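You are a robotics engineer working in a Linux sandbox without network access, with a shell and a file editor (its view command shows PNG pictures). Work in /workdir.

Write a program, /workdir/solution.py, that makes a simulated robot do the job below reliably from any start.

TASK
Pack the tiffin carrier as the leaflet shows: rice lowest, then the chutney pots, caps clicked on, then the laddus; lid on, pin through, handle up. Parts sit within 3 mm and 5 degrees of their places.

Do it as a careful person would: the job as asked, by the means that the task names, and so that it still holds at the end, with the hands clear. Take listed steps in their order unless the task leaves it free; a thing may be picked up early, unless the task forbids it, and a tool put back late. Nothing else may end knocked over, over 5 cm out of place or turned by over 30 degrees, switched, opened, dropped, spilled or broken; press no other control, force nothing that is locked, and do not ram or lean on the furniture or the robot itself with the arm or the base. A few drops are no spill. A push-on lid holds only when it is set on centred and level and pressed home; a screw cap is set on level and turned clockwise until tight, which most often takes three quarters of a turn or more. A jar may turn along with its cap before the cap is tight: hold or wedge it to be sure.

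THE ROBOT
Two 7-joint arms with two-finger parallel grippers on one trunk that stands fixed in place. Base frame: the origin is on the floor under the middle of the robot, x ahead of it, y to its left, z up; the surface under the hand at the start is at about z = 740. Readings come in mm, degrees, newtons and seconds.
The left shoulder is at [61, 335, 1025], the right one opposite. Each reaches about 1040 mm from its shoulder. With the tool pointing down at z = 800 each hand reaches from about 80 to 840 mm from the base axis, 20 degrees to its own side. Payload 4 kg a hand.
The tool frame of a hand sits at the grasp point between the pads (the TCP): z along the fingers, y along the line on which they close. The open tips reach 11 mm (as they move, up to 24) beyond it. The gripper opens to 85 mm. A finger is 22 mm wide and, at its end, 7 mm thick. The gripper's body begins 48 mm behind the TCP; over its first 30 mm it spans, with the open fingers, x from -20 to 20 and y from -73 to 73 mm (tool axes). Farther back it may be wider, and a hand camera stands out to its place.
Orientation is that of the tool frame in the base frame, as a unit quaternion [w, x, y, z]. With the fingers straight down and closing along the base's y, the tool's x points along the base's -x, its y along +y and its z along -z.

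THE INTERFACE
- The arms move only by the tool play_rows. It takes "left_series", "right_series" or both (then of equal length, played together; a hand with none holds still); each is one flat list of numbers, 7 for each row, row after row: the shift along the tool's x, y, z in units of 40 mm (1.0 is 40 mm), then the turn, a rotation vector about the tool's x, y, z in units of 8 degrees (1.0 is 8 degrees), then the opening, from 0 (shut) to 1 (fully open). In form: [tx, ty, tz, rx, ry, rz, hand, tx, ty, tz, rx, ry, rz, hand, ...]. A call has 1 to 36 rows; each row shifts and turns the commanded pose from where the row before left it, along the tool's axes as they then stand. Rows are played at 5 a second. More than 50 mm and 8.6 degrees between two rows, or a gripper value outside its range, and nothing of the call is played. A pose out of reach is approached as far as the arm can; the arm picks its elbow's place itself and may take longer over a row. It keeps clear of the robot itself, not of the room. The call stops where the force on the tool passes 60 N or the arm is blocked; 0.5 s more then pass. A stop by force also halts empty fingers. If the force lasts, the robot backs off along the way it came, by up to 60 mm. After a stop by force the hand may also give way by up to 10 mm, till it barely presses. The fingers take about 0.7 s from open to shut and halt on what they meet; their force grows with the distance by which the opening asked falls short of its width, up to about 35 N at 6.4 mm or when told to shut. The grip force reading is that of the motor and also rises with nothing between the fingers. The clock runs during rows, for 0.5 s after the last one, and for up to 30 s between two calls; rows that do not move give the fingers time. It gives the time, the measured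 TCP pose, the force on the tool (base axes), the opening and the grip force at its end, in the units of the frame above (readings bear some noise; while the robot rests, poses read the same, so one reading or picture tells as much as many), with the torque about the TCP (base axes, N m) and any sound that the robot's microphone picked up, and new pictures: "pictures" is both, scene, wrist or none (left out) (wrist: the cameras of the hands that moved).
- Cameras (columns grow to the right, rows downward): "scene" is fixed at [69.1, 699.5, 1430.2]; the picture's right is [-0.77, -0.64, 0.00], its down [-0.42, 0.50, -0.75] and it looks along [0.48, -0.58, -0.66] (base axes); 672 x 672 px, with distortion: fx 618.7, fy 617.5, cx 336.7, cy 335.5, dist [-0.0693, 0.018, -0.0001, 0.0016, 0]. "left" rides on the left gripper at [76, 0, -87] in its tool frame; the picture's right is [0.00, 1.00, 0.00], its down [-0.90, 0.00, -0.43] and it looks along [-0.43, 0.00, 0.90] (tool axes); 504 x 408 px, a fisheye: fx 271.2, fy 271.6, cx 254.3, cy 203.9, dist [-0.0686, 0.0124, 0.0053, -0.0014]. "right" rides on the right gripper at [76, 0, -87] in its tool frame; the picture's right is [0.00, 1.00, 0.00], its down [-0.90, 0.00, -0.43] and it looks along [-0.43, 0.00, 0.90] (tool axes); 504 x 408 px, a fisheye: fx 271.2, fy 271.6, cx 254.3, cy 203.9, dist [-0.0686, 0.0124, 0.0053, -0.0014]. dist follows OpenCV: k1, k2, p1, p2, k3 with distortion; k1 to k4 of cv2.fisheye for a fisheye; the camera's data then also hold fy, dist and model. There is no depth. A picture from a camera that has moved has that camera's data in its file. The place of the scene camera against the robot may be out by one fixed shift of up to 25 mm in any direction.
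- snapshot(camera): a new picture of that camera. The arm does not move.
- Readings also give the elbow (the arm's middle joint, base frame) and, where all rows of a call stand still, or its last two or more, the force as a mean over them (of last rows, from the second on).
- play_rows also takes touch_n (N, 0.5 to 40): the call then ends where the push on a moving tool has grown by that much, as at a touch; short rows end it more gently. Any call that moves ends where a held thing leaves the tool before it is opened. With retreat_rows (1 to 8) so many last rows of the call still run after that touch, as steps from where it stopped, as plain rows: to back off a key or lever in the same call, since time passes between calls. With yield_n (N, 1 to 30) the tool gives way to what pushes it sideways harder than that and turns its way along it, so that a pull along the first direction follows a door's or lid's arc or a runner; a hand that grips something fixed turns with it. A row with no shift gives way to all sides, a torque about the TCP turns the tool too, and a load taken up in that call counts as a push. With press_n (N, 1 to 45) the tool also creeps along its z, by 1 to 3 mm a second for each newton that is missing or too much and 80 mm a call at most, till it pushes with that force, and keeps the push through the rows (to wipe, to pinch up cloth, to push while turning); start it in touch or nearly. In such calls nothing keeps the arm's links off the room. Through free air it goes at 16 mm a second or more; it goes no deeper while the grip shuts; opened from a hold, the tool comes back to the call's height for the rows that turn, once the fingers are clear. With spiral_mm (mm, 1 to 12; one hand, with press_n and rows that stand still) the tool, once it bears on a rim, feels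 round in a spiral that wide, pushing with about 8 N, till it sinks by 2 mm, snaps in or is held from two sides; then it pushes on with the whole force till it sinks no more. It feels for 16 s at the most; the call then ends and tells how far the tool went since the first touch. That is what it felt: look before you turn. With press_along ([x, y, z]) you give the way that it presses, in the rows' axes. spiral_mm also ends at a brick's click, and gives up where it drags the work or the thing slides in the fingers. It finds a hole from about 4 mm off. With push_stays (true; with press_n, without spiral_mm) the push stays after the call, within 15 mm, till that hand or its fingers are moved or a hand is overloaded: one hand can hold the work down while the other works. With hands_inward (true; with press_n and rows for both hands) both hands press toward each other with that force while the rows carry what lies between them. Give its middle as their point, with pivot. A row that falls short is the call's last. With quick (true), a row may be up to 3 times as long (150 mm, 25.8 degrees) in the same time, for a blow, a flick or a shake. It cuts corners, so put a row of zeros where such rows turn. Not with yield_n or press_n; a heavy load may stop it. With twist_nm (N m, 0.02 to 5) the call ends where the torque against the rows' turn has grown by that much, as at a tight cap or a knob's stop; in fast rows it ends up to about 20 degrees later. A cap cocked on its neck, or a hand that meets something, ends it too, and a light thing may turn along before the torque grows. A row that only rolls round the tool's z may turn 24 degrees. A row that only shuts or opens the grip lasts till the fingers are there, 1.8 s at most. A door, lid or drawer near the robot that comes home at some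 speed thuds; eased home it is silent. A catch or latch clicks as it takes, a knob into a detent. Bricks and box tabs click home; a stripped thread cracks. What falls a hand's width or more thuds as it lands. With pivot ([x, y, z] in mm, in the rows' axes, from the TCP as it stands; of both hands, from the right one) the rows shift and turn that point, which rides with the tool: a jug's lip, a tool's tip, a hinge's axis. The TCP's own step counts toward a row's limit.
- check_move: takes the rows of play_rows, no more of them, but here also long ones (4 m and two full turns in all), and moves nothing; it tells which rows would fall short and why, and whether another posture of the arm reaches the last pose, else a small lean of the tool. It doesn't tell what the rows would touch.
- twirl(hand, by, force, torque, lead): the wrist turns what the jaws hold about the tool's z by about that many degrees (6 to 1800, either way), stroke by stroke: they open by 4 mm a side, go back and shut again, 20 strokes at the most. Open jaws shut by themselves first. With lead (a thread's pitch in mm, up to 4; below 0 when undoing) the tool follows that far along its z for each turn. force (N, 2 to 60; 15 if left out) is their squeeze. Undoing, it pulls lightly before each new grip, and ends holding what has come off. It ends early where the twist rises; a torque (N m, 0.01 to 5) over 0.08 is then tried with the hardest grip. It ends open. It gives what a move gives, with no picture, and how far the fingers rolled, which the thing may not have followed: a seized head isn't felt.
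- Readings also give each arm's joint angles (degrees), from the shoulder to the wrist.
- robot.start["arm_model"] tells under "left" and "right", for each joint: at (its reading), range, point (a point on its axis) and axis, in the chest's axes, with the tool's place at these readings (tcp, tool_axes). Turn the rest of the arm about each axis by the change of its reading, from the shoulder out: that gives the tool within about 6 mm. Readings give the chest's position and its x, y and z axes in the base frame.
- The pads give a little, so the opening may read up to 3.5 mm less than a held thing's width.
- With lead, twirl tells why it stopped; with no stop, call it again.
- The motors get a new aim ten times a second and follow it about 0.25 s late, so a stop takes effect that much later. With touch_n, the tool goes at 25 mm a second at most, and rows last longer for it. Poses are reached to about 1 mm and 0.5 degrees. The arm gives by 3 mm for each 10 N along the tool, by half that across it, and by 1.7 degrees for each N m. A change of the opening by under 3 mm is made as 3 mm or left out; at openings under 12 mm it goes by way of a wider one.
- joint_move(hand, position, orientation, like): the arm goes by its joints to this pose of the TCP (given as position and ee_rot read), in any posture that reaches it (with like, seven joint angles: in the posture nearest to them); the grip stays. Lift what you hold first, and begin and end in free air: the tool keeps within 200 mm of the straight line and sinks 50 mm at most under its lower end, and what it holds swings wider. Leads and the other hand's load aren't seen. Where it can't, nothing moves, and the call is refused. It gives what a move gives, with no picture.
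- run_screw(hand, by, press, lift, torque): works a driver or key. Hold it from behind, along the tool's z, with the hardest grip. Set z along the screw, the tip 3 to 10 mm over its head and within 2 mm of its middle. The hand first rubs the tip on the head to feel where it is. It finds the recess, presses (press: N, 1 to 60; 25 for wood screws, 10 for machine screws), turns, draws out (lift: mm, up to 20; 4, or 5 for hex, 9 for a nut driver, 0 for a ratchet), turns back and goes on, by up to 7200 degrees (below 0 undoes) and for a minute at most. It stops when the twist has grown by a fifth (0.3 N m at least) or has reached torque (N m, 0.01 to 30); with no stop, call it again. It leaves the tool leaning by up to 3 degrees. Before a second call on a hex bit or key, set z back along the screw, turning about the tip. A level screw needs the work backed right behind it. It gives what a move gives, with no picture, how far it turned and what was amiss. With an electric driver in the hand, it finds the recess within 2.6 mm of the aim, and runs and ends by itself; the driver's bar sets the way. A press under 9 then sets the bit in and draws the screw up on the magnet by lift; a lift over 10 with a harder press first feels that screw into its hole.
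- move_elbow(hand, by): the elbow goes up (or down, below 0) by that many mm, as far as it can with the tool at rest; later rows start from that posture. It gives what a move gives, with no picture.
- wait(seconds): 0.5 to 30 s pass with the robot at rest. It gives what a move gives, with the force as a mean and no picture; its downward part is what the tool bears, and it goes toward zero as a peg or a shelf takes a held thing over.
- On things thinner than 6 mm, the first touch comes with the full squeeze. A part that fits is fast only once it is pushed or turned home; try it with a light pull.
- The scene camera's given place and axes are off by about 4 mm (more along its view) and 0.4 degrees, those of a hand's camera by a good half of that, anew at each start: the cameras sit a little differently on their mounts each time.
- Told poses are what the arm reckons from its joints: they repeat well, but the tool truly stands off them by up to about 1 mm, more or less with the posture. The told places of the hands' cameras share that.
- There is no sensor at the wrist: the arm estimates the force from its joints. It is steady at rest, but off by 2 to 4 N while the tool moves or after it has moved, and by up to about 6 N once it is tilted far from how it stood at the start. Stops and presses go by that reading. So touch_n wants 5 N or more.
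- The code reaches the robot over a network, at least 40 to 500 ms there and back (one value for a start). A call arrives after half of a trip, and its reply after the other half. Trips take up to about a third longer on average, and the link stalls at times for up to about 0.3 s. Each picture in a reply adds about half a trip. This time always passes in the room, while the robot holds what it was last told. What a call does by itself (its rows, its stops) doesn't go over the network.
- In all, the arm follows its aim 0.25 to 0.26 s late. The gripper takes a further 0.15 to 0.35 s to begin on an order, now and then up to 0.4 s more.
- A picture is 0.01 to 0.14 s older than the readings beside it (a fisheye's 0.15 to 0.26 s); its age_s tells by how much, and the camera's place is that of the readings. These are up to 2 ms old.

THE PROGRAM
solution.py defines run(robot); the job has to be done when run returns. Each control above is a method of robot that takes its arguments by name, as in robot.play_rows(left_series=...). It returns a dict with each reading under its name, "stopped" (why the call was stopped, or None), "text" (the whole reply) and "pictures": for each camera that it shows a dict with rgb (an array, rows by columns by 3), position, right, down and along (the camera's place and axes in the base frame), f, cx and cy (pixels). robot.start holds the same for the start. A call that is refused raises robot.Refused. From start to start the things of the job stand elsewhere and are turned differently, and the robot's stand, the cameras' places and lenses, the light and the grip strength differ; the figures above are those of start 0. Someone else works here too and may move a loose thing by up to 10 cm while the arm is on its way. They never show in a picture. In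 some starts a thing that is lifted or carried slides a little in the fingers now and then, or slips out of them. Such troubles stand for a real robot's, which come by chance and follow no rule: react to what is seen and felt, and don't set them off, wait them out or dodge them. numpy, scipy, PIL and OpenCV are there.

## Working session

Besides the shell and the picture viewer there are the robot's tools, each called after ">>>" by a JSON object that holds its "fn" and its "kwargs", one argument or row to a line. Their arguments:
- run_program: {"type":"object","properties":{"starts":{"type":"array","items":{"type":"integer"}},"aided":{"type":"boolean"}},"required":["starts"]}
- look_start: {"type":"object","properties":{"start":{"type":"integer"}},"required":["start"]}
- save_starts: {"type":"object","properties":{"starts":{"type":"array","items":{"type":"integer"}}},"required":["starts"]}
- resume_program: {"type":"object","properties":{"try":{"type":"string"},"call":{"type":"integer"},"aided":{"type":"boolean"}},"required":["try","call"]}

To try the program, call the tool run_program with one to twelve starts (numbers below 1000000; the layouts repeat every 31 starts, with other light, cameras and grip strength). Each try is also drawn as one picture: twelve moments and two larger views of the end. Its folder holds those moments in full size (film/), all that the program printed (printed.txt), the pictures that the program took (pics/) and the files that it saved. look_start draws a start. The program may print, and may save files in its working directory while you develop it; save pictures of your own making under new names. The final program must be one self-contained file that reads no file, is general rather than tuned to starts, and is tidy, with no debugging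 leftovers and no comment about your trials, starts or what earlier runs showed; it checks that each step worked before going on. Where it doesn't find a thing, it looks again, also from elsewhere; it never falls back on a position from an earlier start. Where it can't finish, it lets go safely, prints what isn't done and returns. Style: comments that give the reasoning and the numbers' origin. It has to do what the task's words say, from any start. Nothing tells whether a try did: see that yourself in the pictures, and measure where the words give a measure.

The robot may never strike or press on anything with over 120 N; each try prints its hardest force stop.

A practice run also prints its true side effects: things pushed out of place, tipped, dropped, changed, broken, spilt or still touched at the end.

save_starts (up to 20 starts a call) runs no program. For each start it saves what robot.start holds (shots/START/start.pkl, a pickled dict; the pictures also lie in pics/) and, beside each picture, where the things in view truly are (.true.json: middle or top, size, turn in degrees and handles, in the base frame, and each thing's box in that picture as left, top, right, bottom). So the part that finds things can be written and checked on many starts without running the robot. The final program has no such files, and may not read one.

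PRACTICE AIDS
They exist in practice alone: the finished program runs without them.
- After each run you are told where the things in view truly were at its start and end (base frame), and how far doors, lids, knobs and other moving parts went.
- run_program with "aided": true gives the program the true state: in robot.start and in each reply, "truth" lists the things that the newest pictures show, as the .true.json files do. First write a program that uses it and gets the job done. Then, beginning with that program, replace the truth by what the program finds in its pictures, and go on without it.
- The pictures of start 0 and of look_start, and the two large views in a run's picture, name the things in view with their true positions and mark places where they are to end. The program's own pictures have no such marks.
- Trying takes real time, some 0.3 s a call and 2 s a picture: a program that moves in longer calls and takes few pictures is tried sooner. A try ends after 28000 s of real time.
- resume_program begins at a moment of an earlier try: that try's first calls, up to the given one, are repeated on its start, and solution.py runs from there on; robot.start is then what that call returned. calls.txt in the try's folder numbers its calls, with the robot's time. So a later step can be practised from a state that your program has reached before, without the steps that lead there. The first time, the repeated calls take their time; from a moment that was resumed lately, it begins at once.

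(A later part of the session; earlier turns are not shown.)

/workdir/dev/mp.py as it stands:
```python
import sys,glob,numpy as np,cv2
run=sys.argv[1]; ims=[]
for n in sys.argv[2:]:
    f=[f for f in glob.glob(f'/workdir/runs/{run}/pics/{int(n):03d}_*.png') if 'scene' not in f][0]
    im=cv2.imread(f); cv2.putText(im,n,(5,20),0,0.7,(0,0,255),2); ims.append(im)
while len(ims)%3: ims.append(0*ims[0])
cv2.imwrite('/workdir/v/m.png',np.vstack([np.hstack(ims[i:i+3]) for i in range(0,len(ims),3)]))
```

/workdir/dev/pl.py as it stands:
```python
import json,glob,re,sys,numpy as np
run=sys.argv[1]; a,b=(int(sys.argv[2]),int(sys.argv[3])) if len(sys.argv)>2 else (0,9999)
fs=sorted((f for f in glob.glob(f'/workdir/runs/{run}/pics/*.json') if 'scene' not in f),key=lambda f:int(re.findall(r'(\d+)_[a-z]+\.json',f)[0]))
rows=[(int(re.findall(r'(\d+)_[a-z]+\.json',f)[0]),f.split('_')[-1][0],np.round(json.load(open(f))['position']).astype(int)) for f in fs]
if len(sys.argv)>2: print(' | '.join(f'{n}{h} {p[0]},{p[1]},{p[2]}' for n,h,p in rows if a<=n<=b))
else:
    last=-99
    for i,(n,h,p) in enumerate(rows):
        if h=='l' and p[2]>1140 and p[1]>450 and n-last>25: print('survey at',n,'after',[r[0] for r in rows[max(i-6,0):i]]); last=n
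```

```bash
cd /workdir/runs; sed -i 's/ctx=re.search(r"\\\[(.\*?)\\\]",l)\[1\]/ctx=(re.search(r"\\[(.*?)\\]",l) or [0,""])[1]/' /tmp/sl.py; python3 /tmp/sl.py | cut -c1-170
```

```text
023_start0 take red pot  [ 594. -145.] h None row 7 [] d [] None None
023_start26 take rice tier  [485. 144.] h None row 8 [] d [] None None
024_start1 take red pot  [ 567. -329.] h None row 6 [] d [] None None
024_start1 take cap  [ 608. -172.] h None row 8 [] d [] None None
024_start1 take laddu  [ 670. -533.] h None row 6 [] d [] None None
024_start2 take white pot  [ 764. -339.] h None row 7 [] d [] None None
024_start2 take laddu  [ 491. -508.] h None row 3 [] d [] None None
024_start26 take lid  [468. 330.] h None row 6 [] d [] None None
024_start3 take laddu  [ 461. -422.] h None row 3 [] d [] None None
024_start3 take laddu  [ 461. -422.] h None row 14 [] d [] None None
025_start1 take laddu  [ 739. -433.] h None row 3 [] d [] None None
025_start1 take laddu  [ 739. -433.] h None row 3 [] d [] None None
025_start1 take laddu  [723. -98.] h None row 3 [] d [] None None
025_start1 take pin  [ 546. -247.] h None row 19 [] d [] None None
025_start2 take laddu  [ 721. -108.] h None row 1 [] d [] None None
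025_start2 take pin  [806.  -4.] h None row 6 [] d [] None None
025_start3 take laddu  [ 718. -509.] h None row 3 [] d [] None None
025_start3 take laddu  [ 718. -509.] h None row 3 [] d [] None None
025_start3 take laddu  [ 462. -423.] h None row 3 [] d [] None None
025_start3 take laddu  [ 803. -238.] h None row 3 [] d [] None None
025_start3 take laddu  [ 633. -162.] h None row 3 [] d [] None None
025_start3 take laddu  [ 633. -162.] h None row 3 [] d [] None None
025_start3 take laddu  [ 633. -162.] h None row 5 [] d [] None None
025_start3 take pin  [ 567. -333.] h None row 4 [] d [] None None
025_start5 take tier  [677. 148.] h None row 6 [] d [] None None
025_start5 take cap  [ 537. -331.] h None row 22 [] d [] None None
025_start5 take cap  [ 525. -522.] h None row 8 [] d [] None None
025_start5 take laddu  [ 628. -414.] h None row 3 [] d [] None None
025_start5 take laddu  [ 428. -135.] h None row 3 [] d [] None None
025_start5 take laddu  [678.  22.] h None row 3 [] d [] None None
025_start5 take laddu  [546. 215.] h None row 3 [] d [] None None
025_start5 take laddu  [546. 215.] h None row 5 [] d [] None None
025_start6 take laddu  [ 656. -308.] h None row 1 [] d [] None None
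025_start6 take laddu  [ 656. -308.] h None row 10 [] d [] None None
025_start7 take green pot  [ 470. -461.] h None row 6 [] d [] None None
025_start7 take cap  [ 590. -542.] h None row 2 [] d [] None None
025_start7 take laddu  [ 799. -226.] h None row 3 [] d [] None None
025_start7 take laddu  [808. -85.] h None row 3 [] d [] None None
025_start7 take laddu  [808. -85.] h None row 3 [] d [] None None
025_start7 take pin  [ 486. -360.] h None row 6 [] d [] None None
025_start7 take pin  [ 546. -268.] h None row 25 [] d [] None None
027_start0 take tier  [650. 236.] h 238 row 10 ['_t', 'take'] d [] None None
027_start26 take rice tier  [485. 143.] h 195 row 8 ['_t', 'take'] d [] None None
027_start8 take laddu  [ 471. -373.] h 208 row 9 ['_t', 'take'] d [] None None
031_start15 take tier  [677. 280.] h 134 row 5 ['_t', 'take'] d [] None None
031_start18 take lid  [547. 236.] h 127 row 6 ['_t', 'take'] d [] None None
031_start18 take lid  [546. 236.] h 121 row 5 ['_t', 'take'] d [] None None
031_start18 take lid  [546. 236.] h 215 row 9 ['_t', 'take'] d [] None None
031_start18 take lid  [546. 236.] h 128 row 6 ['_t', 'take'] d [] None None
031_start18 take lid  [546. 236.] h 248 row 10 ['_t', 'take'] d [] None None
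031_start9 take lid  [479. 517.] h 280 row 8 ['pack', 'sight_frame'] d [] None None
033_start0 take rice tier  [484. 221.] h 170 row 7 ['_t', 'take'] d [] None None
033_start0 take cap  [694. -84.] h 110 row 6 ['_t', 'take'] d [] None None
033_start0 take cap  [702. -82.] h 198 row 9 ['_t', 'take'] d [] None None
033_start0 take cap  [700. -84.] h 187 row 6 ['lower', 'feel'] d [] None None
033_start0 take cap  [ 562. -437.] h 266 row 4 ['lower', 'feel'] d [] None None
033_start0 take cap  [ 546. -457.] h 280 row 14 ['_t', 'take'] d [] None None
033_start0 take cap  [ 563. -438.] h 51 row 5 ['leave', 'turn_upright'] d [] None None
033_start2 take laddu  [ 548. -442.] h 193 row 9 ['_t', 'take'] d [] None None
033_start2 take laddu  [ 721. -108.] h 211 row 9 ['_t', 'take'] d [] None None
033_start2 take laddu  [ 567. -289.] h 268 row 12 ['_t', 'take'] d [] None None
033_start2 take laddu  [ 546. -270.] h 157 row 7 ['_t', 'take'] d [] None None
033_start7 take cap  [ 445. -317.] h 280 row 8 ['h', 'leave'] d [] None None
033_start7 take laddu  [ 799. -226.] h 161 row 7 ['_t', 'take'] d [] None None
034_start12 take laddu 135 [ 566. -331.] h 113 row 5 ['_t', 'reach'] d [8] Fallen s0.41 tilt=135 ['red pot']
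034_start12 take cap 180 [ 547. -435.] h 85 row 10 ['lower', 'feel'] d [5] Fallen s0.57 tilt=180 ['red pot']
034_start14 take cap 180 [ 567. -352.] h 176 row 8 ['lower', 'feel'] d [2] Fallen s0.56 tilt=180 []
034_start14 take cap 180 [ 567. -352.] h 178 row 7 ['lower', 'feel'] d [10] Thing s0.68 tilt=0 []
034_start14 take cap 180 [ 631. -436.] h 115 row 6 ['_t', 'reach'] d [2] Fallen s0.59 tilt=180 ['white pot']
034_start16 take white pot 90 [ 552. -457.] h 177 row 8 ['_t', 'reach'] d [] None ['white pot']
035_start17 take frame  [482.  84.] h 272 row 6 ['_t', 'reach'] d [] None []
035_start17 take tier  [718.  98.] h 188 row 8 ['_t', 'reach'] d [2] None []
035_start17 take tier  [720.  98.] h 164 row 7 ['_t', 'reach'] d [4] Fallen s0.52 tilt=7 []
035_start17 take red pot 7.404237353897779 [445. 111.] h 192 row 6 ['lower', 'feel'] d [525] Thing s0.62 tilt=0 []
035_start17 take cap 173.43990593079246 [448. 111.] h 164 row 11 ['lower', 'feel'] d [572] Thing s0.70 tilt=0 []
035_start19 take frame  [536.   1.] h 272 row 7 ['_t', 'reach'] d [] None []
035_start19 take white pot  [ 504. -562.] h 280 row 14 ['_t', 'reach'] d [92] Thing s0.47 tilt=0 []
035_start19 take lid  [462. 365.] h 279 row 9 ['pack', 'sight_frame'] d [205] None []
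035_start19 take lid  [501. 163.] h 177 row 8 ['_t', 'reach'] d [3] None []
035_start19 take pin  [ 626. -236.] h 166 row 11 ['lower', 'feel'] d [69] None []
035_start20 take laddu  [ 558. -255.] h 280 row 10 ['_pack', 'sight_frame'] d [] None ['laddu']
035_start20 take laddu  [423. -84.] h 117 row 6 ['_t', 'reach'] d [4] Thing s0.56 tilt=0 []
035_start22 take green pot  [ 568. -479.] h 197 row 9 ['_t', 'reach'] d [68] Thing s0.58 tilt=0 []
035_start22 take cap  [525. 152.] h 280 row 9 ['pack', 'sight_frame'] d [109] Fallen s0.50 tilt=180 []
036_start12 take laddu  [ 653. -348.] h 215 row 9 ['_t', 'reach'] d [6] Thing s0.56 tilt=0 []
036_start12 take pin  [ 567. -289.] h 159 row 7 ['_t', 'reach'] d [2] None []
037_start14 take laddu  [584. -81.] h 149 row 7 ['_t', 'reach'] d [4] Thing s0.60 tilt=0 []
037_start16 take laddu  [591. -98.] h 124 row 6 ['_t', 'reach'] d [6] Thing s0.53 tilt=0 []
037_start17 take cap  [ 437. -258.] h 275 row 12 ['_t', 'reach'] d [31] Fallen s0.57 tilt=180 []
037_start21 take white pot  [ 715. -360.] h 147 row 7 ['_t', 'reach'] d [27] Thing s0.42 tilt=0 []
037_start21 take pin  [793.  63.] h 310 row 18 ['h', 'leave'] d [279] None []
037_start21 take pin  [553. 204.] h 310 row 14 ['_t', 'reach'] d [65] None []
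038_start16 take frame  [520.  59.] h 273 row 6 ['_t', 'reach'] d [] None []
039_start16 take tier  [668. 454.] h 280 row 12 ['_t', 'reach'] d [5] None []
048_start12 take lid  [504. 436.] h 234 row 10 ['take', '_t'] d [101] None []
048_start3 take frame  [648. -22.] h 272 row 7 ['take', '_t'] d [] None []
048_start3 take lid  [566. 341.] h 280 row 14 ['pack', 'sight_frame'] d [] None ['red pot', 'lid']
051_start1037 take laddu  [ 567. -352.] h 280 row 11 ['pack', 'sight_frame'] d [111] Thing s0.54 tilt=0 []
051_start1037 take pin  [ 506. -281.] h 170 row 8 ['take', '_t'] d [48] None []
051_start1232 take tier  [651. 239.] h 195 row 8 ['take', '_t'] d [10] None []
051_start1232 take laddu  [818.  16.] h 142 row 7 ['take', '_t'] d [55] Fallen s0.52 tilt=71 []
051_start1232 take lid  [466. 538.] h 173 row 7 ['take', '_t'] d [39] None []
062_start1360 take pin  [ 768. -232.] h 133 row 6 ['take', '_t'] d [8] None []
062_start1498 take rice tier  [ 557. -255.] h 214 row 8 ['take', '_t'] d [53] None []
062_start1498 take tier  [ 716. -373.] h 162 row 7 ['take', '_t'] d [1] None []
062_start19 take tier  [652. 376.] h 134 row 5 ['take', '_t'] d [3] None []
062_start19 take lid  [462. 365.] h 171 row 7 ['take', '_t'] d [39] None []
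062_start22 take pin  [ 588. -352.] h 113 row 6 ['take', '_t'] d [9] None []
```

```bash
cd /workdir/dev; cat st3.py; python3 st3.py 051 2>&1 | tail -30; for d in ../runs/051_* ../runs/048_* ../runs/037_* ../runs/039_*; do echo $(basename $d) $(tail -1 $d/printed.txt | cut -c1-200); done
```

```text
import glob,pickle,re,sys,numpy as np
np.set_printoptions(precision=1,suppress=True,linewidth=200)
def pol(r,a): return r*np.array([np.cos(np.radians(a)),np.sin(np.radians(a))])
A=[]
for d in sum((sorted(glob.glob(f'/workdir/runs/{n}_*')) for n in sys.argv[1:]),[]):
    last={}
    for f in sorted(glob.glob(d+'/v*.pkl'),key=lambda f:int(re.findall(r'v(\d+)\.pkl',f)[0])):
        v=pickle.load(open(f,'rb')); c=v['ctx']
        if c and v['truth'] and 'overview' in c['who'] and c['done'] in (2,8,9,13): last[c['done']]=v['truth']
    out=d.split('/')[-1].ljust(12)
    for a,b,z,name,zz,r,slots in ((2,8,820,'blue pot cap',827,36.5,(90,210,330)),(9,13,870,'laddu',868,40,(45,135,225,315))):
        if b not in last or a not in last: continue
        def rel(T,name,z):
            F=[t for t in T if t['name']=='tiffin frame'][0]; y=np.radians(F['yaw']); R=np.array([[np.cos(y),np.sin(y)],[-np.sin(y),np.cos(y)]])
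            return [R@np.subtract(t['centre'],F['centre'])[:2] for t in T if t['name']==name and abs(t['centre'][2]-z)<5]
        try: t0,t1=rel(last[a],'tiffin tier',z)[0],rel(last[b],'tiffin tier',z)[0]
        except IndexError: continue
        P=rel(last[b],name,zz)
        if len(P)<len(slots): continue
        e=[min((p-pol(r,s) for p in P),key=np.linalg.norm) for s in slots]
        f,t=max(map(np.linalg.norm,e)),max(np.linalg.norm(x-t1) for x in e); A.append((a,np.linalg.norm(t1-t0),np.linalg.norm(t1),f,t))
        out+=f' | tier {t0}->{t1} worst: frame {f:.1f} tier {t:.1f}'
    print(out)
A=np.array(A)
for a in (2,9): print(a,'mean',A[A[:,0]==a].mean(0)[1:],'max',A[A[:,0]==a].max(0)[1:])
051_start1037 | tier [0.3 1. ]->[-0.3  2.2] worst: frame 2.4 tier 1.9 | tier [-0.6  1.3]->[-0.6  1.3] worst: frame 2.7 tier 1.3
051_start1135 | tier [ 0.9 -0.5]->[ 0.9 -0.5] worst: frame 1.9 tier 1.1 | tier [0. 0.]->[0. 0.] worst: frame 1.1 tier 1.1
051_start1232 | tier [0. 0.]->[0.2 1. ] worst: frame 1.5 tier 1.2 | tier [0.3 2. ]->[0.3 2. ] worst: frame 1.4 tier 1.6
051_start27  | tier [1.  0.1]->[-0.1  1. ] worst: frame 0.9 tier 1.0 | tier [0. 0.]->[0. 0.] worst: frame 0.8 tier 0.8
051_start28  | tier [-1.   0.3]->[-1.   0.3] worst: frame 1.4 tier 1.4 | tier [-1.9  0.6]->[-1.9  0.6] worst: frame 2.0 tier 1.9
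051_start29  | tier [1.4 0.2]->[0.6 0.8] worst: frame 2.3 tier 2.3 | tier [0.6 0.8]->[0.6 0.8] worst: frame 1.7 tier 0.8
2 mean [0.8 1.2 1.8 1.5] max [1.4 2.2 2.4 2.3]
9 mean [0.  1.1 1.6 1.3] max [0.  2.  2.7 1.9]
051_start1037 ric0.0 tie2.2 gre0.4 red0.6 whi1.8 cap2.4 cap0.6 cap0.9 tie1.4 lad1.4 lad0.9 lad1.8 lad2.7 lid2.0 pin1.0 real 1601s
051_start1135 ric0.0 tie1.0 gre1.2 red1.9 whi2.0 cap0.7 cap1.9 cap0.6 tie0.0 lad1.1 lad0.5 lad0.5 lad1.1 lid1.0 pin1.4 real 1474s
051_start1232 ric1.4 tie1.0 gre0.3 red1.6 whi1.5 cap1.0 cap0.6 cap1.5 tie2.0 lad0.8 lad0.6 lad1.4 lad0.6 lid2.0 pin1.4 real 1691s
051_start27 ric0.0 tie1.0 gre0.9 red0.7 whi0.2 cap0.9 cap0.7 cap0.2 tie0.0 lad0.6 lad0.8 lad0.8 lad0.6 lid0.0 pin0.0 real 1236s
051_start28 ric1.0 tie1.0 gre1.4 red1.7 whi1.2 cap0.9 cap1.4 cap0.4 tie2.0 lad1.1 lad1.2 lad0.6 lad2.0 lid1.0 pin0.0 real 1297s
051_start29 ric1.0 tie1.0 gre1.3 red0.7 whi1.7 cap0.9 cap2.3 cap0.6 tie1.0 lad0.7 lad0.7 lad1.7 lad0.8 lid0.0 pin1.0 real 1473s
048_start10 (0, 0) lid0.0 24
048_start12 (0, 0) lid0.0 23
048_start3 the red pot can't be stood upright
048_start30 (0, 0) lid1.0 23
037_start14 ric0.0 tie0.0 gre0.5 red1.4 whi1.5 cap0.6 cap1.2 cap0.6 tie1.0 lad1.2 lad0.4 lad1.2 lad0.4 lid1.0 pin1.4 real 1840s
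037_start16 ric0.0 tie1.0 gre0.9 red2.7 whi2.0 cap0.9 cap1.8 cap1.2 tie1.4 lad0.9 lad0.8 lad1.1 lad1.3 lid1.0 pin1.0 real 1798s
037_start17 ric1.4 tie1.4 gre1.4 red0.7 whi1.8 cap1.2 cap0.7 cap0.5 tie0.0t2 lad0.9 lad1.1 lad1.2 lad1.3 lid1.0 pin0.0 real 1851s
037_start21 ric1.4 tie1.0 gre1.5 red0.8 whi1.3 cap1.5 cap0.6 cap1.0 tie2.0 lad0.3 lad2.2 lad0.8 lad1.2 lid0.0 pin0.0 real 1877s
037_start25 ric1.0 tie1.0 gre0.4 red1.6 whi1.8 cap1.2 cap0.7 cap1.2 tie0.0 lad1.6 lad0.9 lad1.8 lad0.2 lid0.0 pin1.0 real 1259s
037_start29 ric0.0 tie1.0 gre0.5 red1.3 whi0.2 cap0.6 cap1.1 cap1.5 tie1.4 lad0.9 lad0.3 lad0.7 lad1.3 lid0.0 pin0.0 real 2472s
039_start16 ric1.0 tie0.0 gre0.4 red1.5 whi1.5 cap0.6 cap1.3 cap1.1 real 1358s
039_start19 ric0.0 tie0.0 gre0.9 red1.1 whi2.1 cap0.6 cap1.1 cap0.3 real 1191s
```

```bash
cd /workdir/dev; cmp ../solution.py final_p34.py && echo same
```

```text
same
```

>>> {"fn": "run_program", "kwargs": {
  "starts": [1768,1801,1833,1865,1897,1929]
}}

```text
start 1768: the program ran to its end; ended at 1651 s after 635 calls; force stops 0; side effects: none; picture: runs/064_start1768/film.png
truly, at the start (base frame, mm): tiffin frame middle [573.0, -39.0, 843.0], turned -93.0 degrees; rice tier middle [515.0, 140.0, 767.0], turned 180.0 degrees; tiffin tier middle [769.0, 151.0, 767.0], turned -77.0 degrees; tiffin tier middle [704.0, 408.0, 767.0], turned -95.0 degrees; chutney pot middle [447.0, -38.0, 755.0], turned -170.0 degrees; chutney pot middle [567.0, -329.0, 755.0], turned 81.0 degrees; chutney pot middle [524.0, -451.0, 755.0], turned 95.0 degrees; laddu middle [725.0, -98.0, 759.0], turned 90.0 degrees; laddu middle [670.0, -533.0, 759.0], turned -157.0 degrees; laddu middle [523.0, -168.0, 759.0], turned -15.0 degrees; laddu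 middle [740.0, -433.0, 759.0], turned -172.0 degrees; tiffin lid middle [502.0, 398.0, 755.0], turned -149.0 degrees; locking pin middle [747.0, -317.0, 746.0], turned 42.0 degrees; blue pot cap middle [608.0, -172.0, 745.0], turned -42.0 degrees; blue pot cap middle [510.0, -249.0, 745.0], turned -107.0 degrees; blue pot cap middle [427.0, -416.0, 745.0], turned 75.0 degrees
truly, at the end (base frame, mm): tiffin frame middle [603.0, 3.0, 843.0], turned -85.0 degrees; rice tier middle [603.0, 3.0, 770.0], turned 118.0 degrees; tiffin tier middle [604.0, 2.0, 870.0], turned -41.0 degrees; tiffin tier middle [604.0, 2.0, 820.0], turned -13.0 degrees; tiffin lid middle [604.0, 2.0, 908.0], turned -179.0 degrees; locking pin middle [604.0, 3.0, 927.0], turned -85.0 degrees
truly, parts that move: tiffin handle turns from -100 (shut) to 0 (open) degrees: -100 at the start, -100 to -0.4 on the way, -0.4 at the end
the frame is no longer where it was

start 1801: the program ran to its end; ended at 2278 s after 887 calls; force stops 0; side effects: none; picture: runs/064_start1801/film.png
truly, at the start (base frame, mm): tiffin frame middle [649.0, -23.0, 843.0], turned 157.0 degrees; rice tier middle [509.0, 176.0, 767.0], turned -89.0 degrees; tiffin tier middle [672.0, 165.0, 767.0], turned -89.0 degrees; tiffin tier middle [688.0, 336.0, 767.0], turned -100.0 degrees; chutney pot middle [480.0, 40.0, 755.0], turned -127.0 degrees; chutney pot middle [478.0, -95.0, 755.0], turned -27.0 degrees; chutney pot middle [481.0, -177.0, 755.0], turned 93.0 degrees; laddu middle [718.0, -511.0, 759.0], turned 173.0 degrees; laddu middle [632.0, -164.0, 759.0], turned 66.0 degrees; laddu middle [803.0, -239.0, 759.0], turned 86.0 degrees; laddu middle [463.0, -424.0, 759.0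], turned -38.0 degrees; tiffin lid middle [500.0, 419.0, 755.0], turned -106.0 degrees; locking pin middle [551.0, -411.0, 746.0], turned -107.0 degrees; blue pot cap middle [816.0, -313.0, 745.0], turned -123.0 degrees; blue pot cap middle [526.0, -294.0, 745.0], turned -148.0 degrees; blue pot cap middle [607.0, -393.0, 745.0], turned -113.0 degrees
truly, at the end (base frame, mm): tiffin frame middle [618.0, -24.0, 843.0], turned -90.0 degrees; rice tier middle [618.0, -24.0, 770.0], turned -170.0 degrees; tiffin tier middle [619.0, -25.0, 870.0], turned 11.0 degrees; tiffin tier middle [619.0, -24.0, 820.0], turned 1.0 degrees; tiffin lid middle [619.0, -25.0, 908.0], turned -139.0 degrees; locking pin middle [618.0, -25.0, 927.0], turned -90.0 degrees
the right arm was stopped in row 13 (right hand): the held thing left the tool
the right arm was stopped in row 5 (right hand): the held thing left the tool
the left arm was stopped in row 11 (left hand): the held thing left the tool
the left arm was stopped in row 12 (left hand): the held thing left the tool

start 1833: the program ran to its end; ended at 3535 s after 1245 calls; force stops 0; side effects: tiffin cap on the floor; picture: runs/064_start1833/film.png
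truly, at the start (base frame, mm): tiffin frame middle [470.0, 34.0, 843.0], turned -100.0 degrees; rice tier middle [477.0, 229.0, 767.0], turned -76.0 degrees; tiffin tier middle [673.0, 128.0, 767.0], turned 12.0 degrees; tiffin tier middle [698.0, 347.0, 767.0], turned -68.0 degrees; chutney pot middle [469.0, -220.0, 755.0], turned -3.0 degrees; chutney pot middle [709.0, -442.0, 755.0], turned -41.0 degrees; chutney pot middle [432.0, -295.0, 755.0], turned -49.0 degrees; laddu middle [445.0, -134.0, 759.0], turned 54.0 degrees; laddu middle [541.0, -92.0, 759.0], turned -83.0 degrees; laddu middle [529.0, -364.0, 759.0], turned 43.0 degrees; laddu middle [614.0, -518.0, 759.0], turned -5.0 degrees; tiffin lid middle [470.0, 464.0, 755.0], turned -51.0 degrees; locking pin middle [807.0, -122.0, 746.0], turned -153.0 degrees; blue pot cap middle [729.0, -110.0, 745.0], turned 44.0 degrees; blue pot cap middle [519.0, -477.0, 745.0], turned 29.0 degrees; blue pot cap middle [762.0, -270.0, 745.0], turned -118.0 degrees
truly, at the end (base frame, mm): tiffin frame middle [462.0, 31.0, 843.0], turned -65.0 degrees; rice tier middle [462.0, 30.0, 771.0], turned -80.0 degrees; tiffin tier middle [464.0, 31.0, 820.0], turned 70.0 degrees; tiffin tier middle [698.0, 347.0, 767.0], turned -68.0 degrees; chutney pot middle [459.0, -5.0, 814.0], turned 107.0 degrees; laddu middle [445.0, -134.0, 759.0], turned 54.0 degrees; laddu middle [541.0, -92.0, 759.0], turned -83.0 degrees; laddu middle [529.0, -364.0, 759.0], turned 43.0 degrees; laddu middle [614.0, -518.0, 759.0], turned -5.0 degrees; tiffin lid middle [470.0, 464.0, 755.0], turned -51.0 degrees; locking pin middle [807.0, -122.0, 746.0], turned -153.0 degrees; blue pot cap middle [496.0, 46.0, 827.0], turned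 172.0 degrees
truly, parts that move: tiffin handle turns from -100 (shut) to 0 (open) degrees: -100 at the start, -100 to -100 on the way, -100 at the end
the frame is no longer where it was
the right arm was stopped in row 6 (right hand): the held thing left the tool
not found: cap
not found: cap
the cap can't be stood upright
no upright cap is to be seen
not found: cap
the cap can't be stood upright
no upright cap is to be seen
no upright cap is to be seen
the cap can't be stood upright
no upright cap is to be seen
no upright cap is to be seen
the cap can't be stood upright
no upright cap is to be seen
Not done: cap, tier, laddu, laddu, laddu, laddu, lid, pin, handle

start 1865: the program ran to its end; ended at 2013 s after 703 calls; force stops 0; side effects: none; picture: runs/064_start1865/film.png
truly, at the start (base frame, mm): tiffin frame middle [558.0, -32.0, 843.0], turned -97.0 degrees; rice tier middle [479.0, 235.0, 767.0], turned -107.0 degrees; tiffin tier middle [678.0, 148.0, 767.0], turned -93.0 degrees; tiffin tier middle [686.0, 381.0, 767.0], turned -90.0 degrees; chutney pot middle [826.0, 11.0, 755.0], turned -94.0 degrees; chutney pot middle [546.0, -164.0, 755.0], turned 35.0 degrees; chutney pot middle [425.0, -449.0, 755.0], turned -8.0 degrees; laddu middle [429.0, 46.0, 759.0], turned 118.0 degrees; laddu middle [679.0, 22.0, 759.0], turned 175.0 degrees; laddu middle [428.0, -135.0, 759.0], turned 137.0 degrees; laddu middle [628.0, -415.0, 759.0], turned 25.0 degrees; tiffin lid middle [519.0, 471.0, 755.0], turned 2.0 degrees; locking pin middle [730.0, -303.0, 746.0], turned -87.0 degrees; blue pot cap middle [531.0, -491.0, 745.0], turned -115.0 degrees; blue pot cap middle [440.0, -281.0, 745.0], turned -85.0 degrees;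 blue pot cap middle [537.0, -332.0, 745.0], turned 103.0 degrees
truly, at the end (base frame, mm): tiffin frame middle [540.0, -26.0, 843.0], turned -76.0 degrees; rice tier middle [540.0, -25.0, 770.0], turned 176.0 degrees; tiffin tier middle [541.0, -25.0, 820.0], turned -68.0 degrees; tiffin tier middle [540.0, -25.0, 870.0], turned 54.0 degrees; tiffin lid middle [541.0, -26.0, 908.0], turned -21.0 degrees; locking pin middle [541.0, -25.0, 927.0], turned -76.0 degrees
the cap is no longer where it was

start 1897: the program ran to its end; ended at 2424 s after 984 calls; force stops 0; side effects: none; picture: runs/064_start1897/film.png
truly, at the start (base frame, mm): tiffin frame middle [677.0, 53.0, 843.0], turned -26.0 degrees; rice tier middle [473.0, 264.0, 767.0], turned -85.0 degrees; tiffin tier middle [658.0, 260.0, 767.0], turned -95.0 degrees; tiffin tier middle [666.0, 467.0, 767.0], turned 124.0 degrees; chutney pot middle [436.0, 130.0, 755.0], turned -18.0 degrees; chutney pot middle [419.0, -170.0, 755.0], turned -143.0 degrees; chutney pot middle [602.0, -201.0, 755.0], turned -107.0 degrees; laddu middle [825.0, -80.0, 759.0], turned 94.0 degrees; laddu middle [515.0, 111.0, 759.0], turned -149.0 degrees; laddu middle [443.0, -10.0, 759.0], turned 136.0 degrees; laddu middle [657.0, -307.0, 759.0], turned 162.0 degrees; tiffin lid middle [463.0, 512.0, 755.0], turned 95.0 degrees; locking pin middle [763.0, -231.0, 746.0], turned 75.0 degrees; blue pot cap middle [431.0, -326.0, 745.0], turned 159.0 degrees; blue pot cap middle [538.0, -305.0, 745.0], turned 124.0 degrees; blue pot cap middle [632.0, -407.0, 745.0], turned -102.0 degrees
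truly, at the end (base frame, mm): tiffin frame middle [619.0, -10.0, 843.0], turned -85.0 degrees; rice tier middle [620.0, -11.0, 770.0], turned 163.0 degrees; tiffin tier middle [620.0, -11.0, 870.0], turned 40.0 degrees; tiffin tier middle [621.0, -10.0, 820.0], turned -142.0 degrees; tiffin lid middle [619.0, -10.0, 908.0], turned 65.0 degrees; locking pin middle [618.0, -10.0, 927.0], turned -84.0 degrees
the frame is no longer where it was
the rice tier has slid in the fingers
something is in the way of the rice tier
the right arm was stopped in row 6 (right hand): the held thing left the tool
something is in the way of the rice tier
the right arm was stopped in row 8 (right hand): the held thing left the tool

start 1929: the program ran to its end; ended at 2378 s after 931 calls; force stops 0; side effects: none; picture: runs/064_start1929/film.png
truly, at the start (base frame, mm): tiffin frame middle [543.0, 18.0, 843.0], turned -89.0 degrees; rice tier middle [468.0, 183.0, 767.0], turned -88.0 degrees; tiffin tier middle [702.0, 150.0, 767.0], turned -88.0 degrees; tiffin tier middle [674.0, 396.0, 767.0], turned -117.0 degrees; chutney pot middle [469.0, -461.0, 755.0], turned 99.0 degrees; chutney pot middle [712.0, -65.0, 755.0], turned 111.0 degrees; chutney pot middle [536.0, -264.0, 755.0], turned -176.0 degrees; laddu middle [807.0, -84.0, 759.0], turned 152.0 degrees; laddu middle [394.0, -403.0, 759.0], turned 115.0 degrees; laddu middle [413.0, 21.0, 759.0], turned 99.0 degrees; laddu middle [799.0, -226.0, 759.0], turned 55.0 degrees; tiffin lid middle [482.0, 369.0, 755.0], turned -86.0 degrees; locking pin middle [573.0, -391.0, 746.0], turned 173.0 degrees; blue pot cap middle [521.0, -162.0, 745.0], turned -93.0 degrees; blue pot cap middle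 [445.0, -317.0, 745.0], turned 109.0 degrees; blue pot cap middle [590.0, -542.0, 745.0], turned 80.0 degrees
truly, at the end (base frame, mm): tiffin frame middle [570.0, 4.0, 843.0], turned -79.0 degrees; rice tier middle [571.0, 4.0, 770.0], turned -156.0 degrees; tiffin tier middle [571.0, 5.0, 870.0], turned 2.0 degrees; tiffin tier middle [570.0, 4.0, 820.0], turned -4.0 degrees; tiffin lid middle [570.0, 5.0, 908.0], turned -110.0 degrees; locking pin middle [569.0, 4.0, 927.0], turned -78.0 degrees
the rice tier has slid in the fingers
the red pot is no longer where it was
the right arm was stopped in row 8 (right hand): the held thing left the tool
the right arm was stopped in row 9 (right hand): the held thing left the tool
```

```bash
cd /workdir/dev; python3 pl.py 064_start1833; python3 pl.py 064_start1833 250 480
```

```text
survey at 8 after [0, 0]
survey at 80 after [54, 60, 63, 65, 72, 74]
survey at 354 after [334, 336, 341, 343, 345, 352]
survey at 438 after [418, 421, 423, 427, 432, 434]
survey at 512 after [492, 495, 499, 503, 505, 508]
survey at 560 after [546, 548, 550, 552, 554, 558]
survey at 685 after [645, 647, 651, 654, 669, 681]
survey at 758 after [735, 739, 743, 748, 750, 754]
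survey at 805 after [791, 793, 795, 797, 799, 803]
survey at 895 after [873, 875, 879, 883, 885, 890]
survey at 971 after [952, 954, 956, 958, 962, 967]
survey at 1018 after [1004, 1006, 1008, 1010, 1012, 1016]
survey at 1114 after [1077, 1079, 1081, 1087, 1099, 1110]
survey at 1194 after [1170, 1174, 1178, 1180, 1184, 1189]
survey at 1240 after [1226, 1228, 1230, 1232, 1234, 1238]
252r 462,32,1123 | 255r 393,80,963 | 263r 461,30,1128 | 266r 417,-249,1124 | 271r 416,-250,939 | 273r 417,-252,881 | 275r 417,-252,881 | 279r 460,30,1123 | 282r 454,-50,966 | 290r 461,31,1128 | 292r 495,-516,1124 | 296r 495,-518,928 | 298r 494,-517,868 | 301r 494,-517,869 | 304r 463,30,1123 | 307r 536,65,976 | 323r 462,30,1127 | 334r 462,30,1128 | 336r 791,-234,1126 | 341r 792,-235,930 | 343r 792,-234,869 | 345r 792,-234,869 | 352l 454,420,1148 | 354l 668,469,1147 | 357l 616,47,1149 | 360l 420,146,1147 | 362l 536,330,1126 | 365l 511,183,1127 | 369r 453,-421,1148 | 371r 668,-470,1147 | 374r 613,-46,1149 | 376r 420,-146,1148 | 378r 536,-329,1128 | 382r 512,-182,1128 | 386l 463,32,1127 | 388l 512,54,1127 | 390l 416,62,1128 | 392l 457,-25,1127 | 396r 930,-458,940 | 401l 617,236,898 | 403l 487,282,899 | 406l 508,143,951 | 408l 368,191,937 | 411l 497,168,938 | 414l 476,283,937 | 418l 357,559,937 | 421l 446,484,937 | 423l 504,585,938 | 427l 441,559,937 | 432l 530,484,937 | 434l 588,584,937 | 438l 452,486,1148 | 440l 655,571,1146 | 442l 670,131,1148 | 444l 462,199,1148 | 446l 547,404,1126 | 449l 548,255,1127 | 454r 451,-487,1148 | 456r 654,-570,1148 | 458r 668,-132,1149 | 460r 460,-200,1149 | 462r 547,-403,1128 | 465r 547,-255,1128 | 469l 461,30,1128 | 471l 512,54,1128 | 473l 417,63,1128 | 475l 457,-24,1128 | 480r 939,-98,941
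```

View /workdir/runs/064_start1833/film.png

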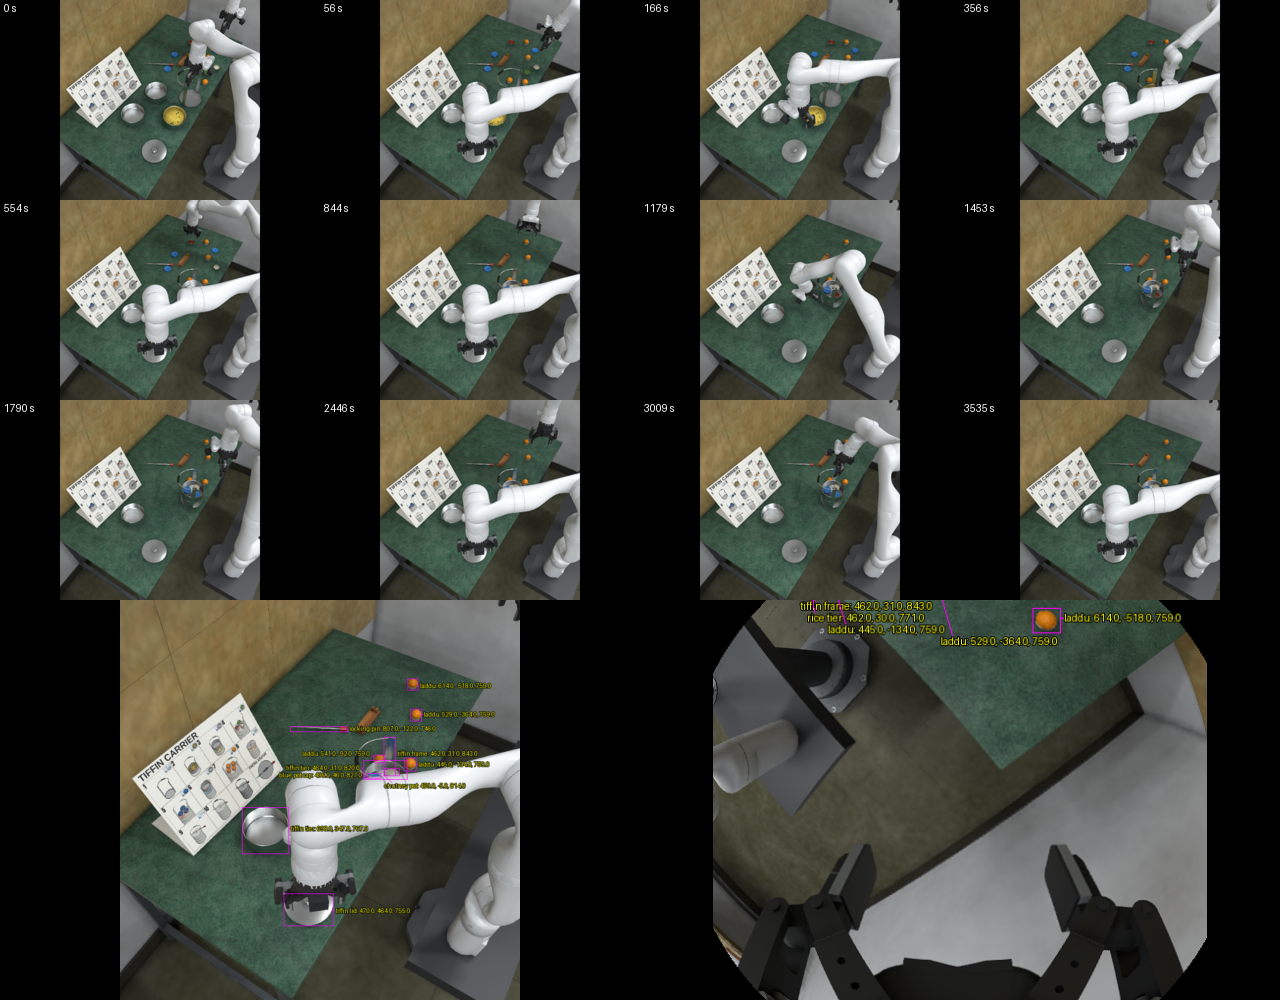

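```bash
cd /workdir/dev; grep -n snapshot ../runs/064_start1833/calls.txt | awk -F: '$1>300 && $1<360' | tr '\n' ' '; echo; sed -n 326,350p ../runs/064_start1833/calls.txt; python3 mp.py 064_start1833 336 345 369 371 374 376
```

```text
301:301 769.4 s snapshot 303:303 771.7 s snapshot 310:310 787.3 s snapshot 312:312 790.3 s snapshot 315:315 795.6 s snapshot 317:317 798.5 s snapshot 319:319 803.3 s snapshot 322:322 812.0 s snapshot 326:326 820.9 s snapshot 328:328 823.9 s snapshot 331:331 829.4 s snapshot 333:333 832.4 s snapshot 335:335 837.1 s snapshot 338:338 845.7 s snapshot 342:342 858.2 s snapshot 344:344 860.2 s snapshot 346:346 862.4 s snapshot 348:348 864.5 s snapshot 352:352 887.5 s snapshot 356:356 905.6 s snapshot 358:358 912.2 s snapshot 
326 820.9 s snapshot
327 823.8 s play_rows
328 823.9 s snapshot
329 827.7 s play_rows
330 829.3 s move_elbow
331 829.4 s snapshot
332 832.3 s play_rows
333 832.4 s snapshot
334 837.0 s play_rows
335 837.1 s snapshot
336 844.0 s play_rows
337 845.6 s move_elbow
338 845.7 s snapshot
339 850.0 s play_rows
340 852.2 s joint_move
341 858.0 s play_rows
342 858.2 s snapshot
343 860.1 s play_rows
344 860.2 s snapshot
345 862.3 s play_rows
346 862.4 s snapshot
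347 864.4 s play_rows
348 864.5 s snapshot
349 871.5 s play_rows
350 880.7 s joint_move
```

View /workdir/v/m.png

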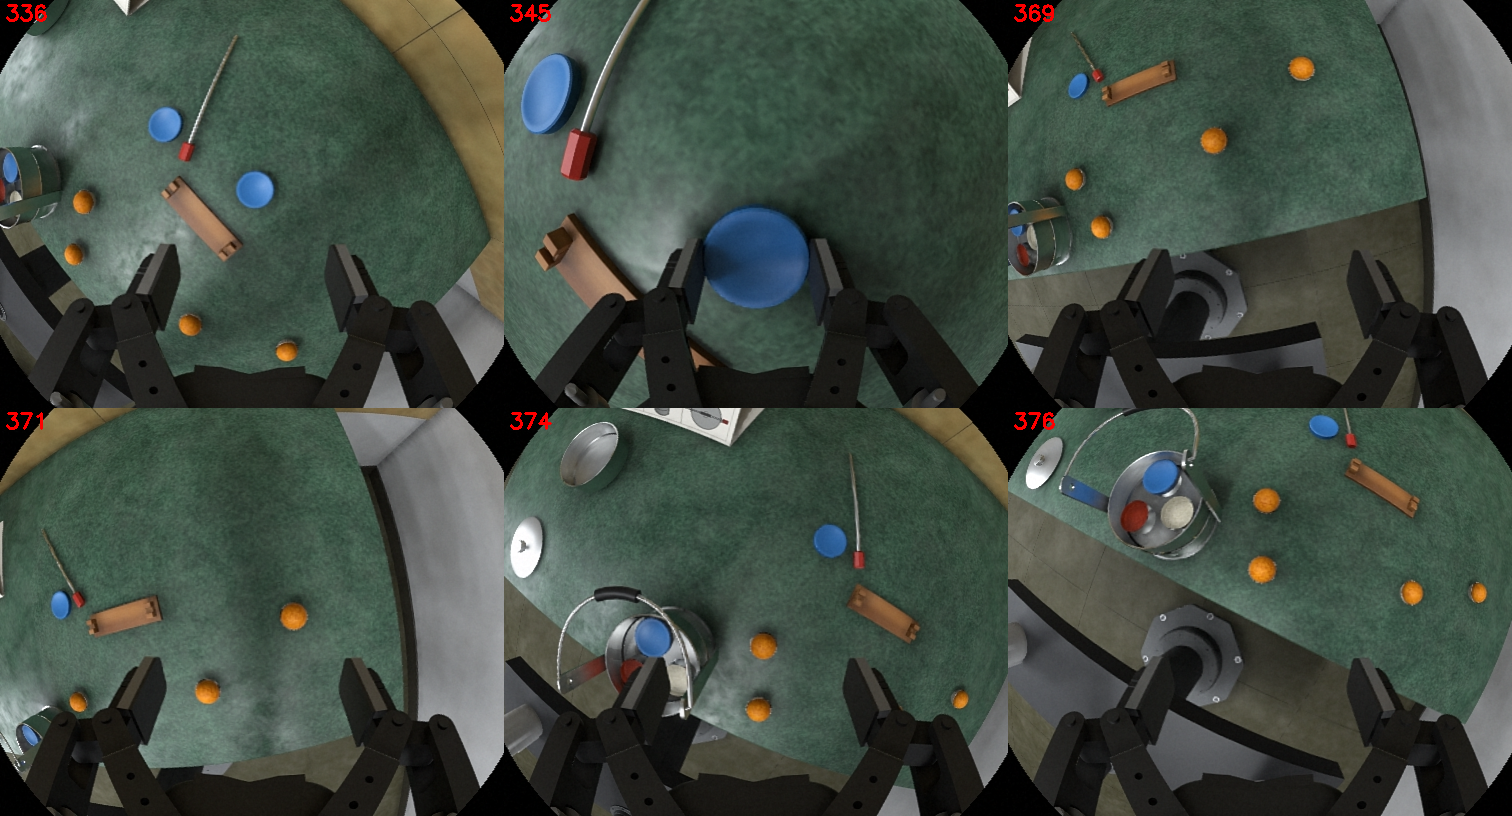

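```bash
cd /workdir/dev; sed -n 290,312p ../runs/064_start1833/calls.txt; ls ../runs/064_start1833/film
```

```text
290 743.2 s play_rows
291 746.0 s play_rows
292 748.4 s play_rows
293 748.5 s snapshot
294 753.0 s play_rows
295 753.2 s snapshot
296 756.5 s play_rows
297 760.9 s play_rows
298 765.3 s play_rows
299 765.4 s snapshot
300 769.3 s play_rows
301 769.4 s snapshot
302 771.6 s play_rows
303 771.7 s snapshot
304 775.1 s play_rows
305 776.8 s play_rows
306 778.2 s play_rows
307 781.3 s play_rows
308 783.9 s joint_move
309 787.2 s play_rows
310 787.3 s snapshot
311 790.2 s play_rows
312 790.3 s snapshot
00_0s.png
01_56s.png
02_166s.png
03_356s.png
04_554s.png
05_844s.png
06_1179s.png
07_1453s.png
08_1790s.png
09_2446s.png
10_3009s.png
11_3535s.png
```

```bash
cd /workdir/dev; mkdir -p bak64; cp s1.py s2.py s3.py s4.py s5.py s6.py bak64/; cat s1.py | sed -n 1,208p
```

```text
"""Packs the tiffin carrier in the leaflet's order.

Lengths are in mm, angles in degrees. "Frame axes" have their origin on the
table under the middle of the carrier's frame, x through the two uprights and
y towards the side on which the handle lies folded.
"""
from collections import Counter, namedtuple
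from contextlib import suppress
from copy import copy
from functools import cached_property, lru_cache, partial
from itertools import chain, combinations, groupby, islice, product

import cv2
import numpy as np
from scipy.ndimage import gaussian_filter1d, uniform_filter
from scipy.optimize import least_squares
from scipy.spatial.distance import cdist
from scipy.spatial.transform import Rotation

TABLE = 740.0
X, Y, Z = np.eye(3)


class Trouble(Exception):
    """A step could not be done."""


class Slip(Trouble):
    """A held thing has left the fingers."""


class OutOfReach(Trouble):
    """The arm has gone as far as it can, which is short of its goal."""


# ---------------------------------------------------------------- geometry

def unit(v):
    v = np.asarray(v, float)
    return v / (np.linalg.norm(v, axis=-1, keepdims=True) + 1e-12)


def turn(axis, degrees):
    return cv2.Rodrigues(np.radians(degrees) * np.asarray(axis, float))[0]


def turn_vector(matrix):
    return np.degrees(Rotation.from_matrix(matrix).as_rotvec())


def angle_between(a, b):
    return float(np.degrees(np.arccos(np.clip(np.dot(a, b), -1, 1))))


def heading(v):
    return float(np.degrees(np.arctan2(v[1], v[0])))


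def polar(radius, degrees, z=0.0):
    a = np.radians(degrees)
    return np.stack(np.broadcast_arrays(radius * np.cos(a), radius * np.sin(a), z), -1).astype(float)


def wrap(degrees):
    return (degrees + 180.0) % 360.0 - 180.0


def flat(v):
    return np.asarray(v, float) * (1, 1, 0)


def apart(a, b):
    """Distance as seen from above."""
    return float(np.hypot(a[0] - b[0], a[1] - b[1]))


def at_height(p, z):
    return np.array([p[0], p[1], z], float)


class Pose:
    """A place p and axes R (columns)."""

    def __init__(self, p, R=np.eye(3)):
        self.p, self.R = np.array(p, float), np.array(R, float)

    @property
    def yaw(self):
        return heading(self.R[:, 0])

    def out(self, local):
        return np.asarray(local, float) @ self.R.T + self.p

    def into(self, points):
        return (np.asarray(points, float) - self.p) @ self.R

    def __matmul__(self, other):
        return Pose(self.out(other.p), self.R @ other.R)

    def inverse(self):
        return Pose(-self.p @ self.R, self.R.T)

    def moved(self, shift):
        return Pose(self.p + shift, self.R)

    def lifted_to(self, z):
        return Pose(at_height(self.p, z), self.R)


def difference(a, b):
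    """How far two poses differ, in mm or degrees, whichever is more."""
    return max(np.linalg.norm(a.p - b.p), np.linalg.norm(turn_vector(a.R.T @ b.R)))


def standing(p, yaw=0.0):
    return Pose(p, turn(Z, yaw))


DOWN = np.diag([-1.0, 1.0, -1.0])  # the tool pointing down, its camera on the -x side


def pointing_down(yaw, lean=0.0):
    """Tool axes with the camera on the side opposite to `yaw`.

    A positive lean tips the fingers about their closing line towards `yaw`,
    so the pads stay upright and the wrist goes over to the camera's side.
    """
    return turn(Z, yaw) @ turn(Y, -lean) @ DOWN


def yaw_and_tilt(R):
    """Splits tool axes into turn(Z, yaw) @ turn(tilt) @ DOWN, with a level tilt vector."""
    tilt = unit((R[1, 2], -R[0, 2], 0)) * angle_between(R[:, 2], -Z)
    yaw = heading(-(turn(tilt, -1) @ R)[:, 0])
    return yaw, turn(Z, -yaw) @ tilt


# ------------------------------------------------------------ hand's shape

def tip_reach(width):
    """How far the finger tips stand beyond the TCP: 11 mm open, 24 mm shut.

    Each finger swings on a 57 mm link, which is upright at an opening of 10 mm.
    """
    return -32.6 + np.sqrt(57.15 ** 2 - (width / 2 - 5.1) ** 2)


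def tips_at(point, R, width):
    """The tool's pose that has the middle of the finger tips at the point."""
    return Pose(point - R[:, 2] * tip_reach(width), R)


@lru_cache(None)
def hand_blocks(width):
    """The hand as blocks in tool axes, each its middle and three half edges.

    The sizes were measured in pictures of one hand taken by the other.
    """
    w, tip = width / 2, tip_reach(width)
    boxes = [((0, w + 3.5, tip - 18.75), (11, 3.5, 18.75)),  # pad
             ((0, w + 9.5, tip - 21), (8, 2.5, 17)),         # its backing
             ((0, 0, -62), (19, 32, 14)),                    # palm
             ((0, 0, -86), (19, 42, 14)),
             ((-44, 0, -103), (12, 17, 19)),                 # block opposite the camera
             ((83, 0, -99), (18, 16, 17)),                   # camera
             ((56, 0, -153), (20, 46, 13))]                  # housing above it
    blocks = [np.vstack([middle, np.diag(half)]) for middle, half in boxes]
    joint, knuckle = np.array([0, w + 7.6, tip - 43.7]), np.array([0, w + 26, tip - 51])
    crank = np.array([0, np.interp(width, (0, 17, 47, 85), (52.5, 56, 61, 64.5)),
                      np.interp(width, (0, 17, 47, 85), (-61, -65, -74, -86))])
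    for a, b, half in (((0, 12.7, -80), joint, 19.5), (joint, knuckle, 13.5), (knuckle, crank, 13.5)):
        along = unit(b - a)  # the finger's links are 13 mm thick
        blocks.append(np.array([(a + b) / 2, half * X, (b - a) / 2 + 4 * along, 6.5 * np.cross(X, along)]))
    return blocks + [b * (1, -1, 1) for b in blocks if b[0, 1] > 0]


@lru_cache(None)
def hand_balls(width):
    """The hand as rows of x, y, z and a radius: its blocks' surfaces, and the wrist."""
    balls = [(0, 0, -z, 39) for z in range(135, 290, 25)]
    for block in hand_blocks(width):
        steps = [np.linspace(-1, 1, 2 + int(np.linalg.norm(half) / 6)) for half in block[1:]]
        balls += [(*(block[0] + np.dot(s, block[1:])), 0) for s in product(*steps) if np.abs(s).max() == 1]
    return np.array(balls)


def placed(pose, balls):
    return np.column_stack([pose.out(balls[:, :3]), balls[:, 3]])


def clearance(balls, obstacles):
    """The least gap, up to 20, between balls and obstacles.

    An obstacle is made of upright posts: rows of x, y, the top's height and a radius.
    """
    least, low = 20.0, balls[:, 2] - balls[:, 3]
    for posts in obstacles:
        middle = posts[:, :2].mean(0)
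        extent = (np.linalg.norm(posts[:, :2] - middle, axis=1) + posts[:, 3]).max() + least
        near = balls[(low < posts[:, 2].max() + least)
                     & (np.linalg.norm(balls[:, :2] - middle, axis=1) - balls[:, 3] < extent)]
        if len(near):
            side, over = cdist(near[:, :2], posts[:, :2]) - posts[:, 3], near[:, 2:3] - posts[:, 2]
            gaps = np.where((side > 0) & (over > 0), np.sqrt(side * side + over * over), np.maximum(side, over))
            least = min(least, (gaps - near[:, 3:]).min())
    return float(least)
```

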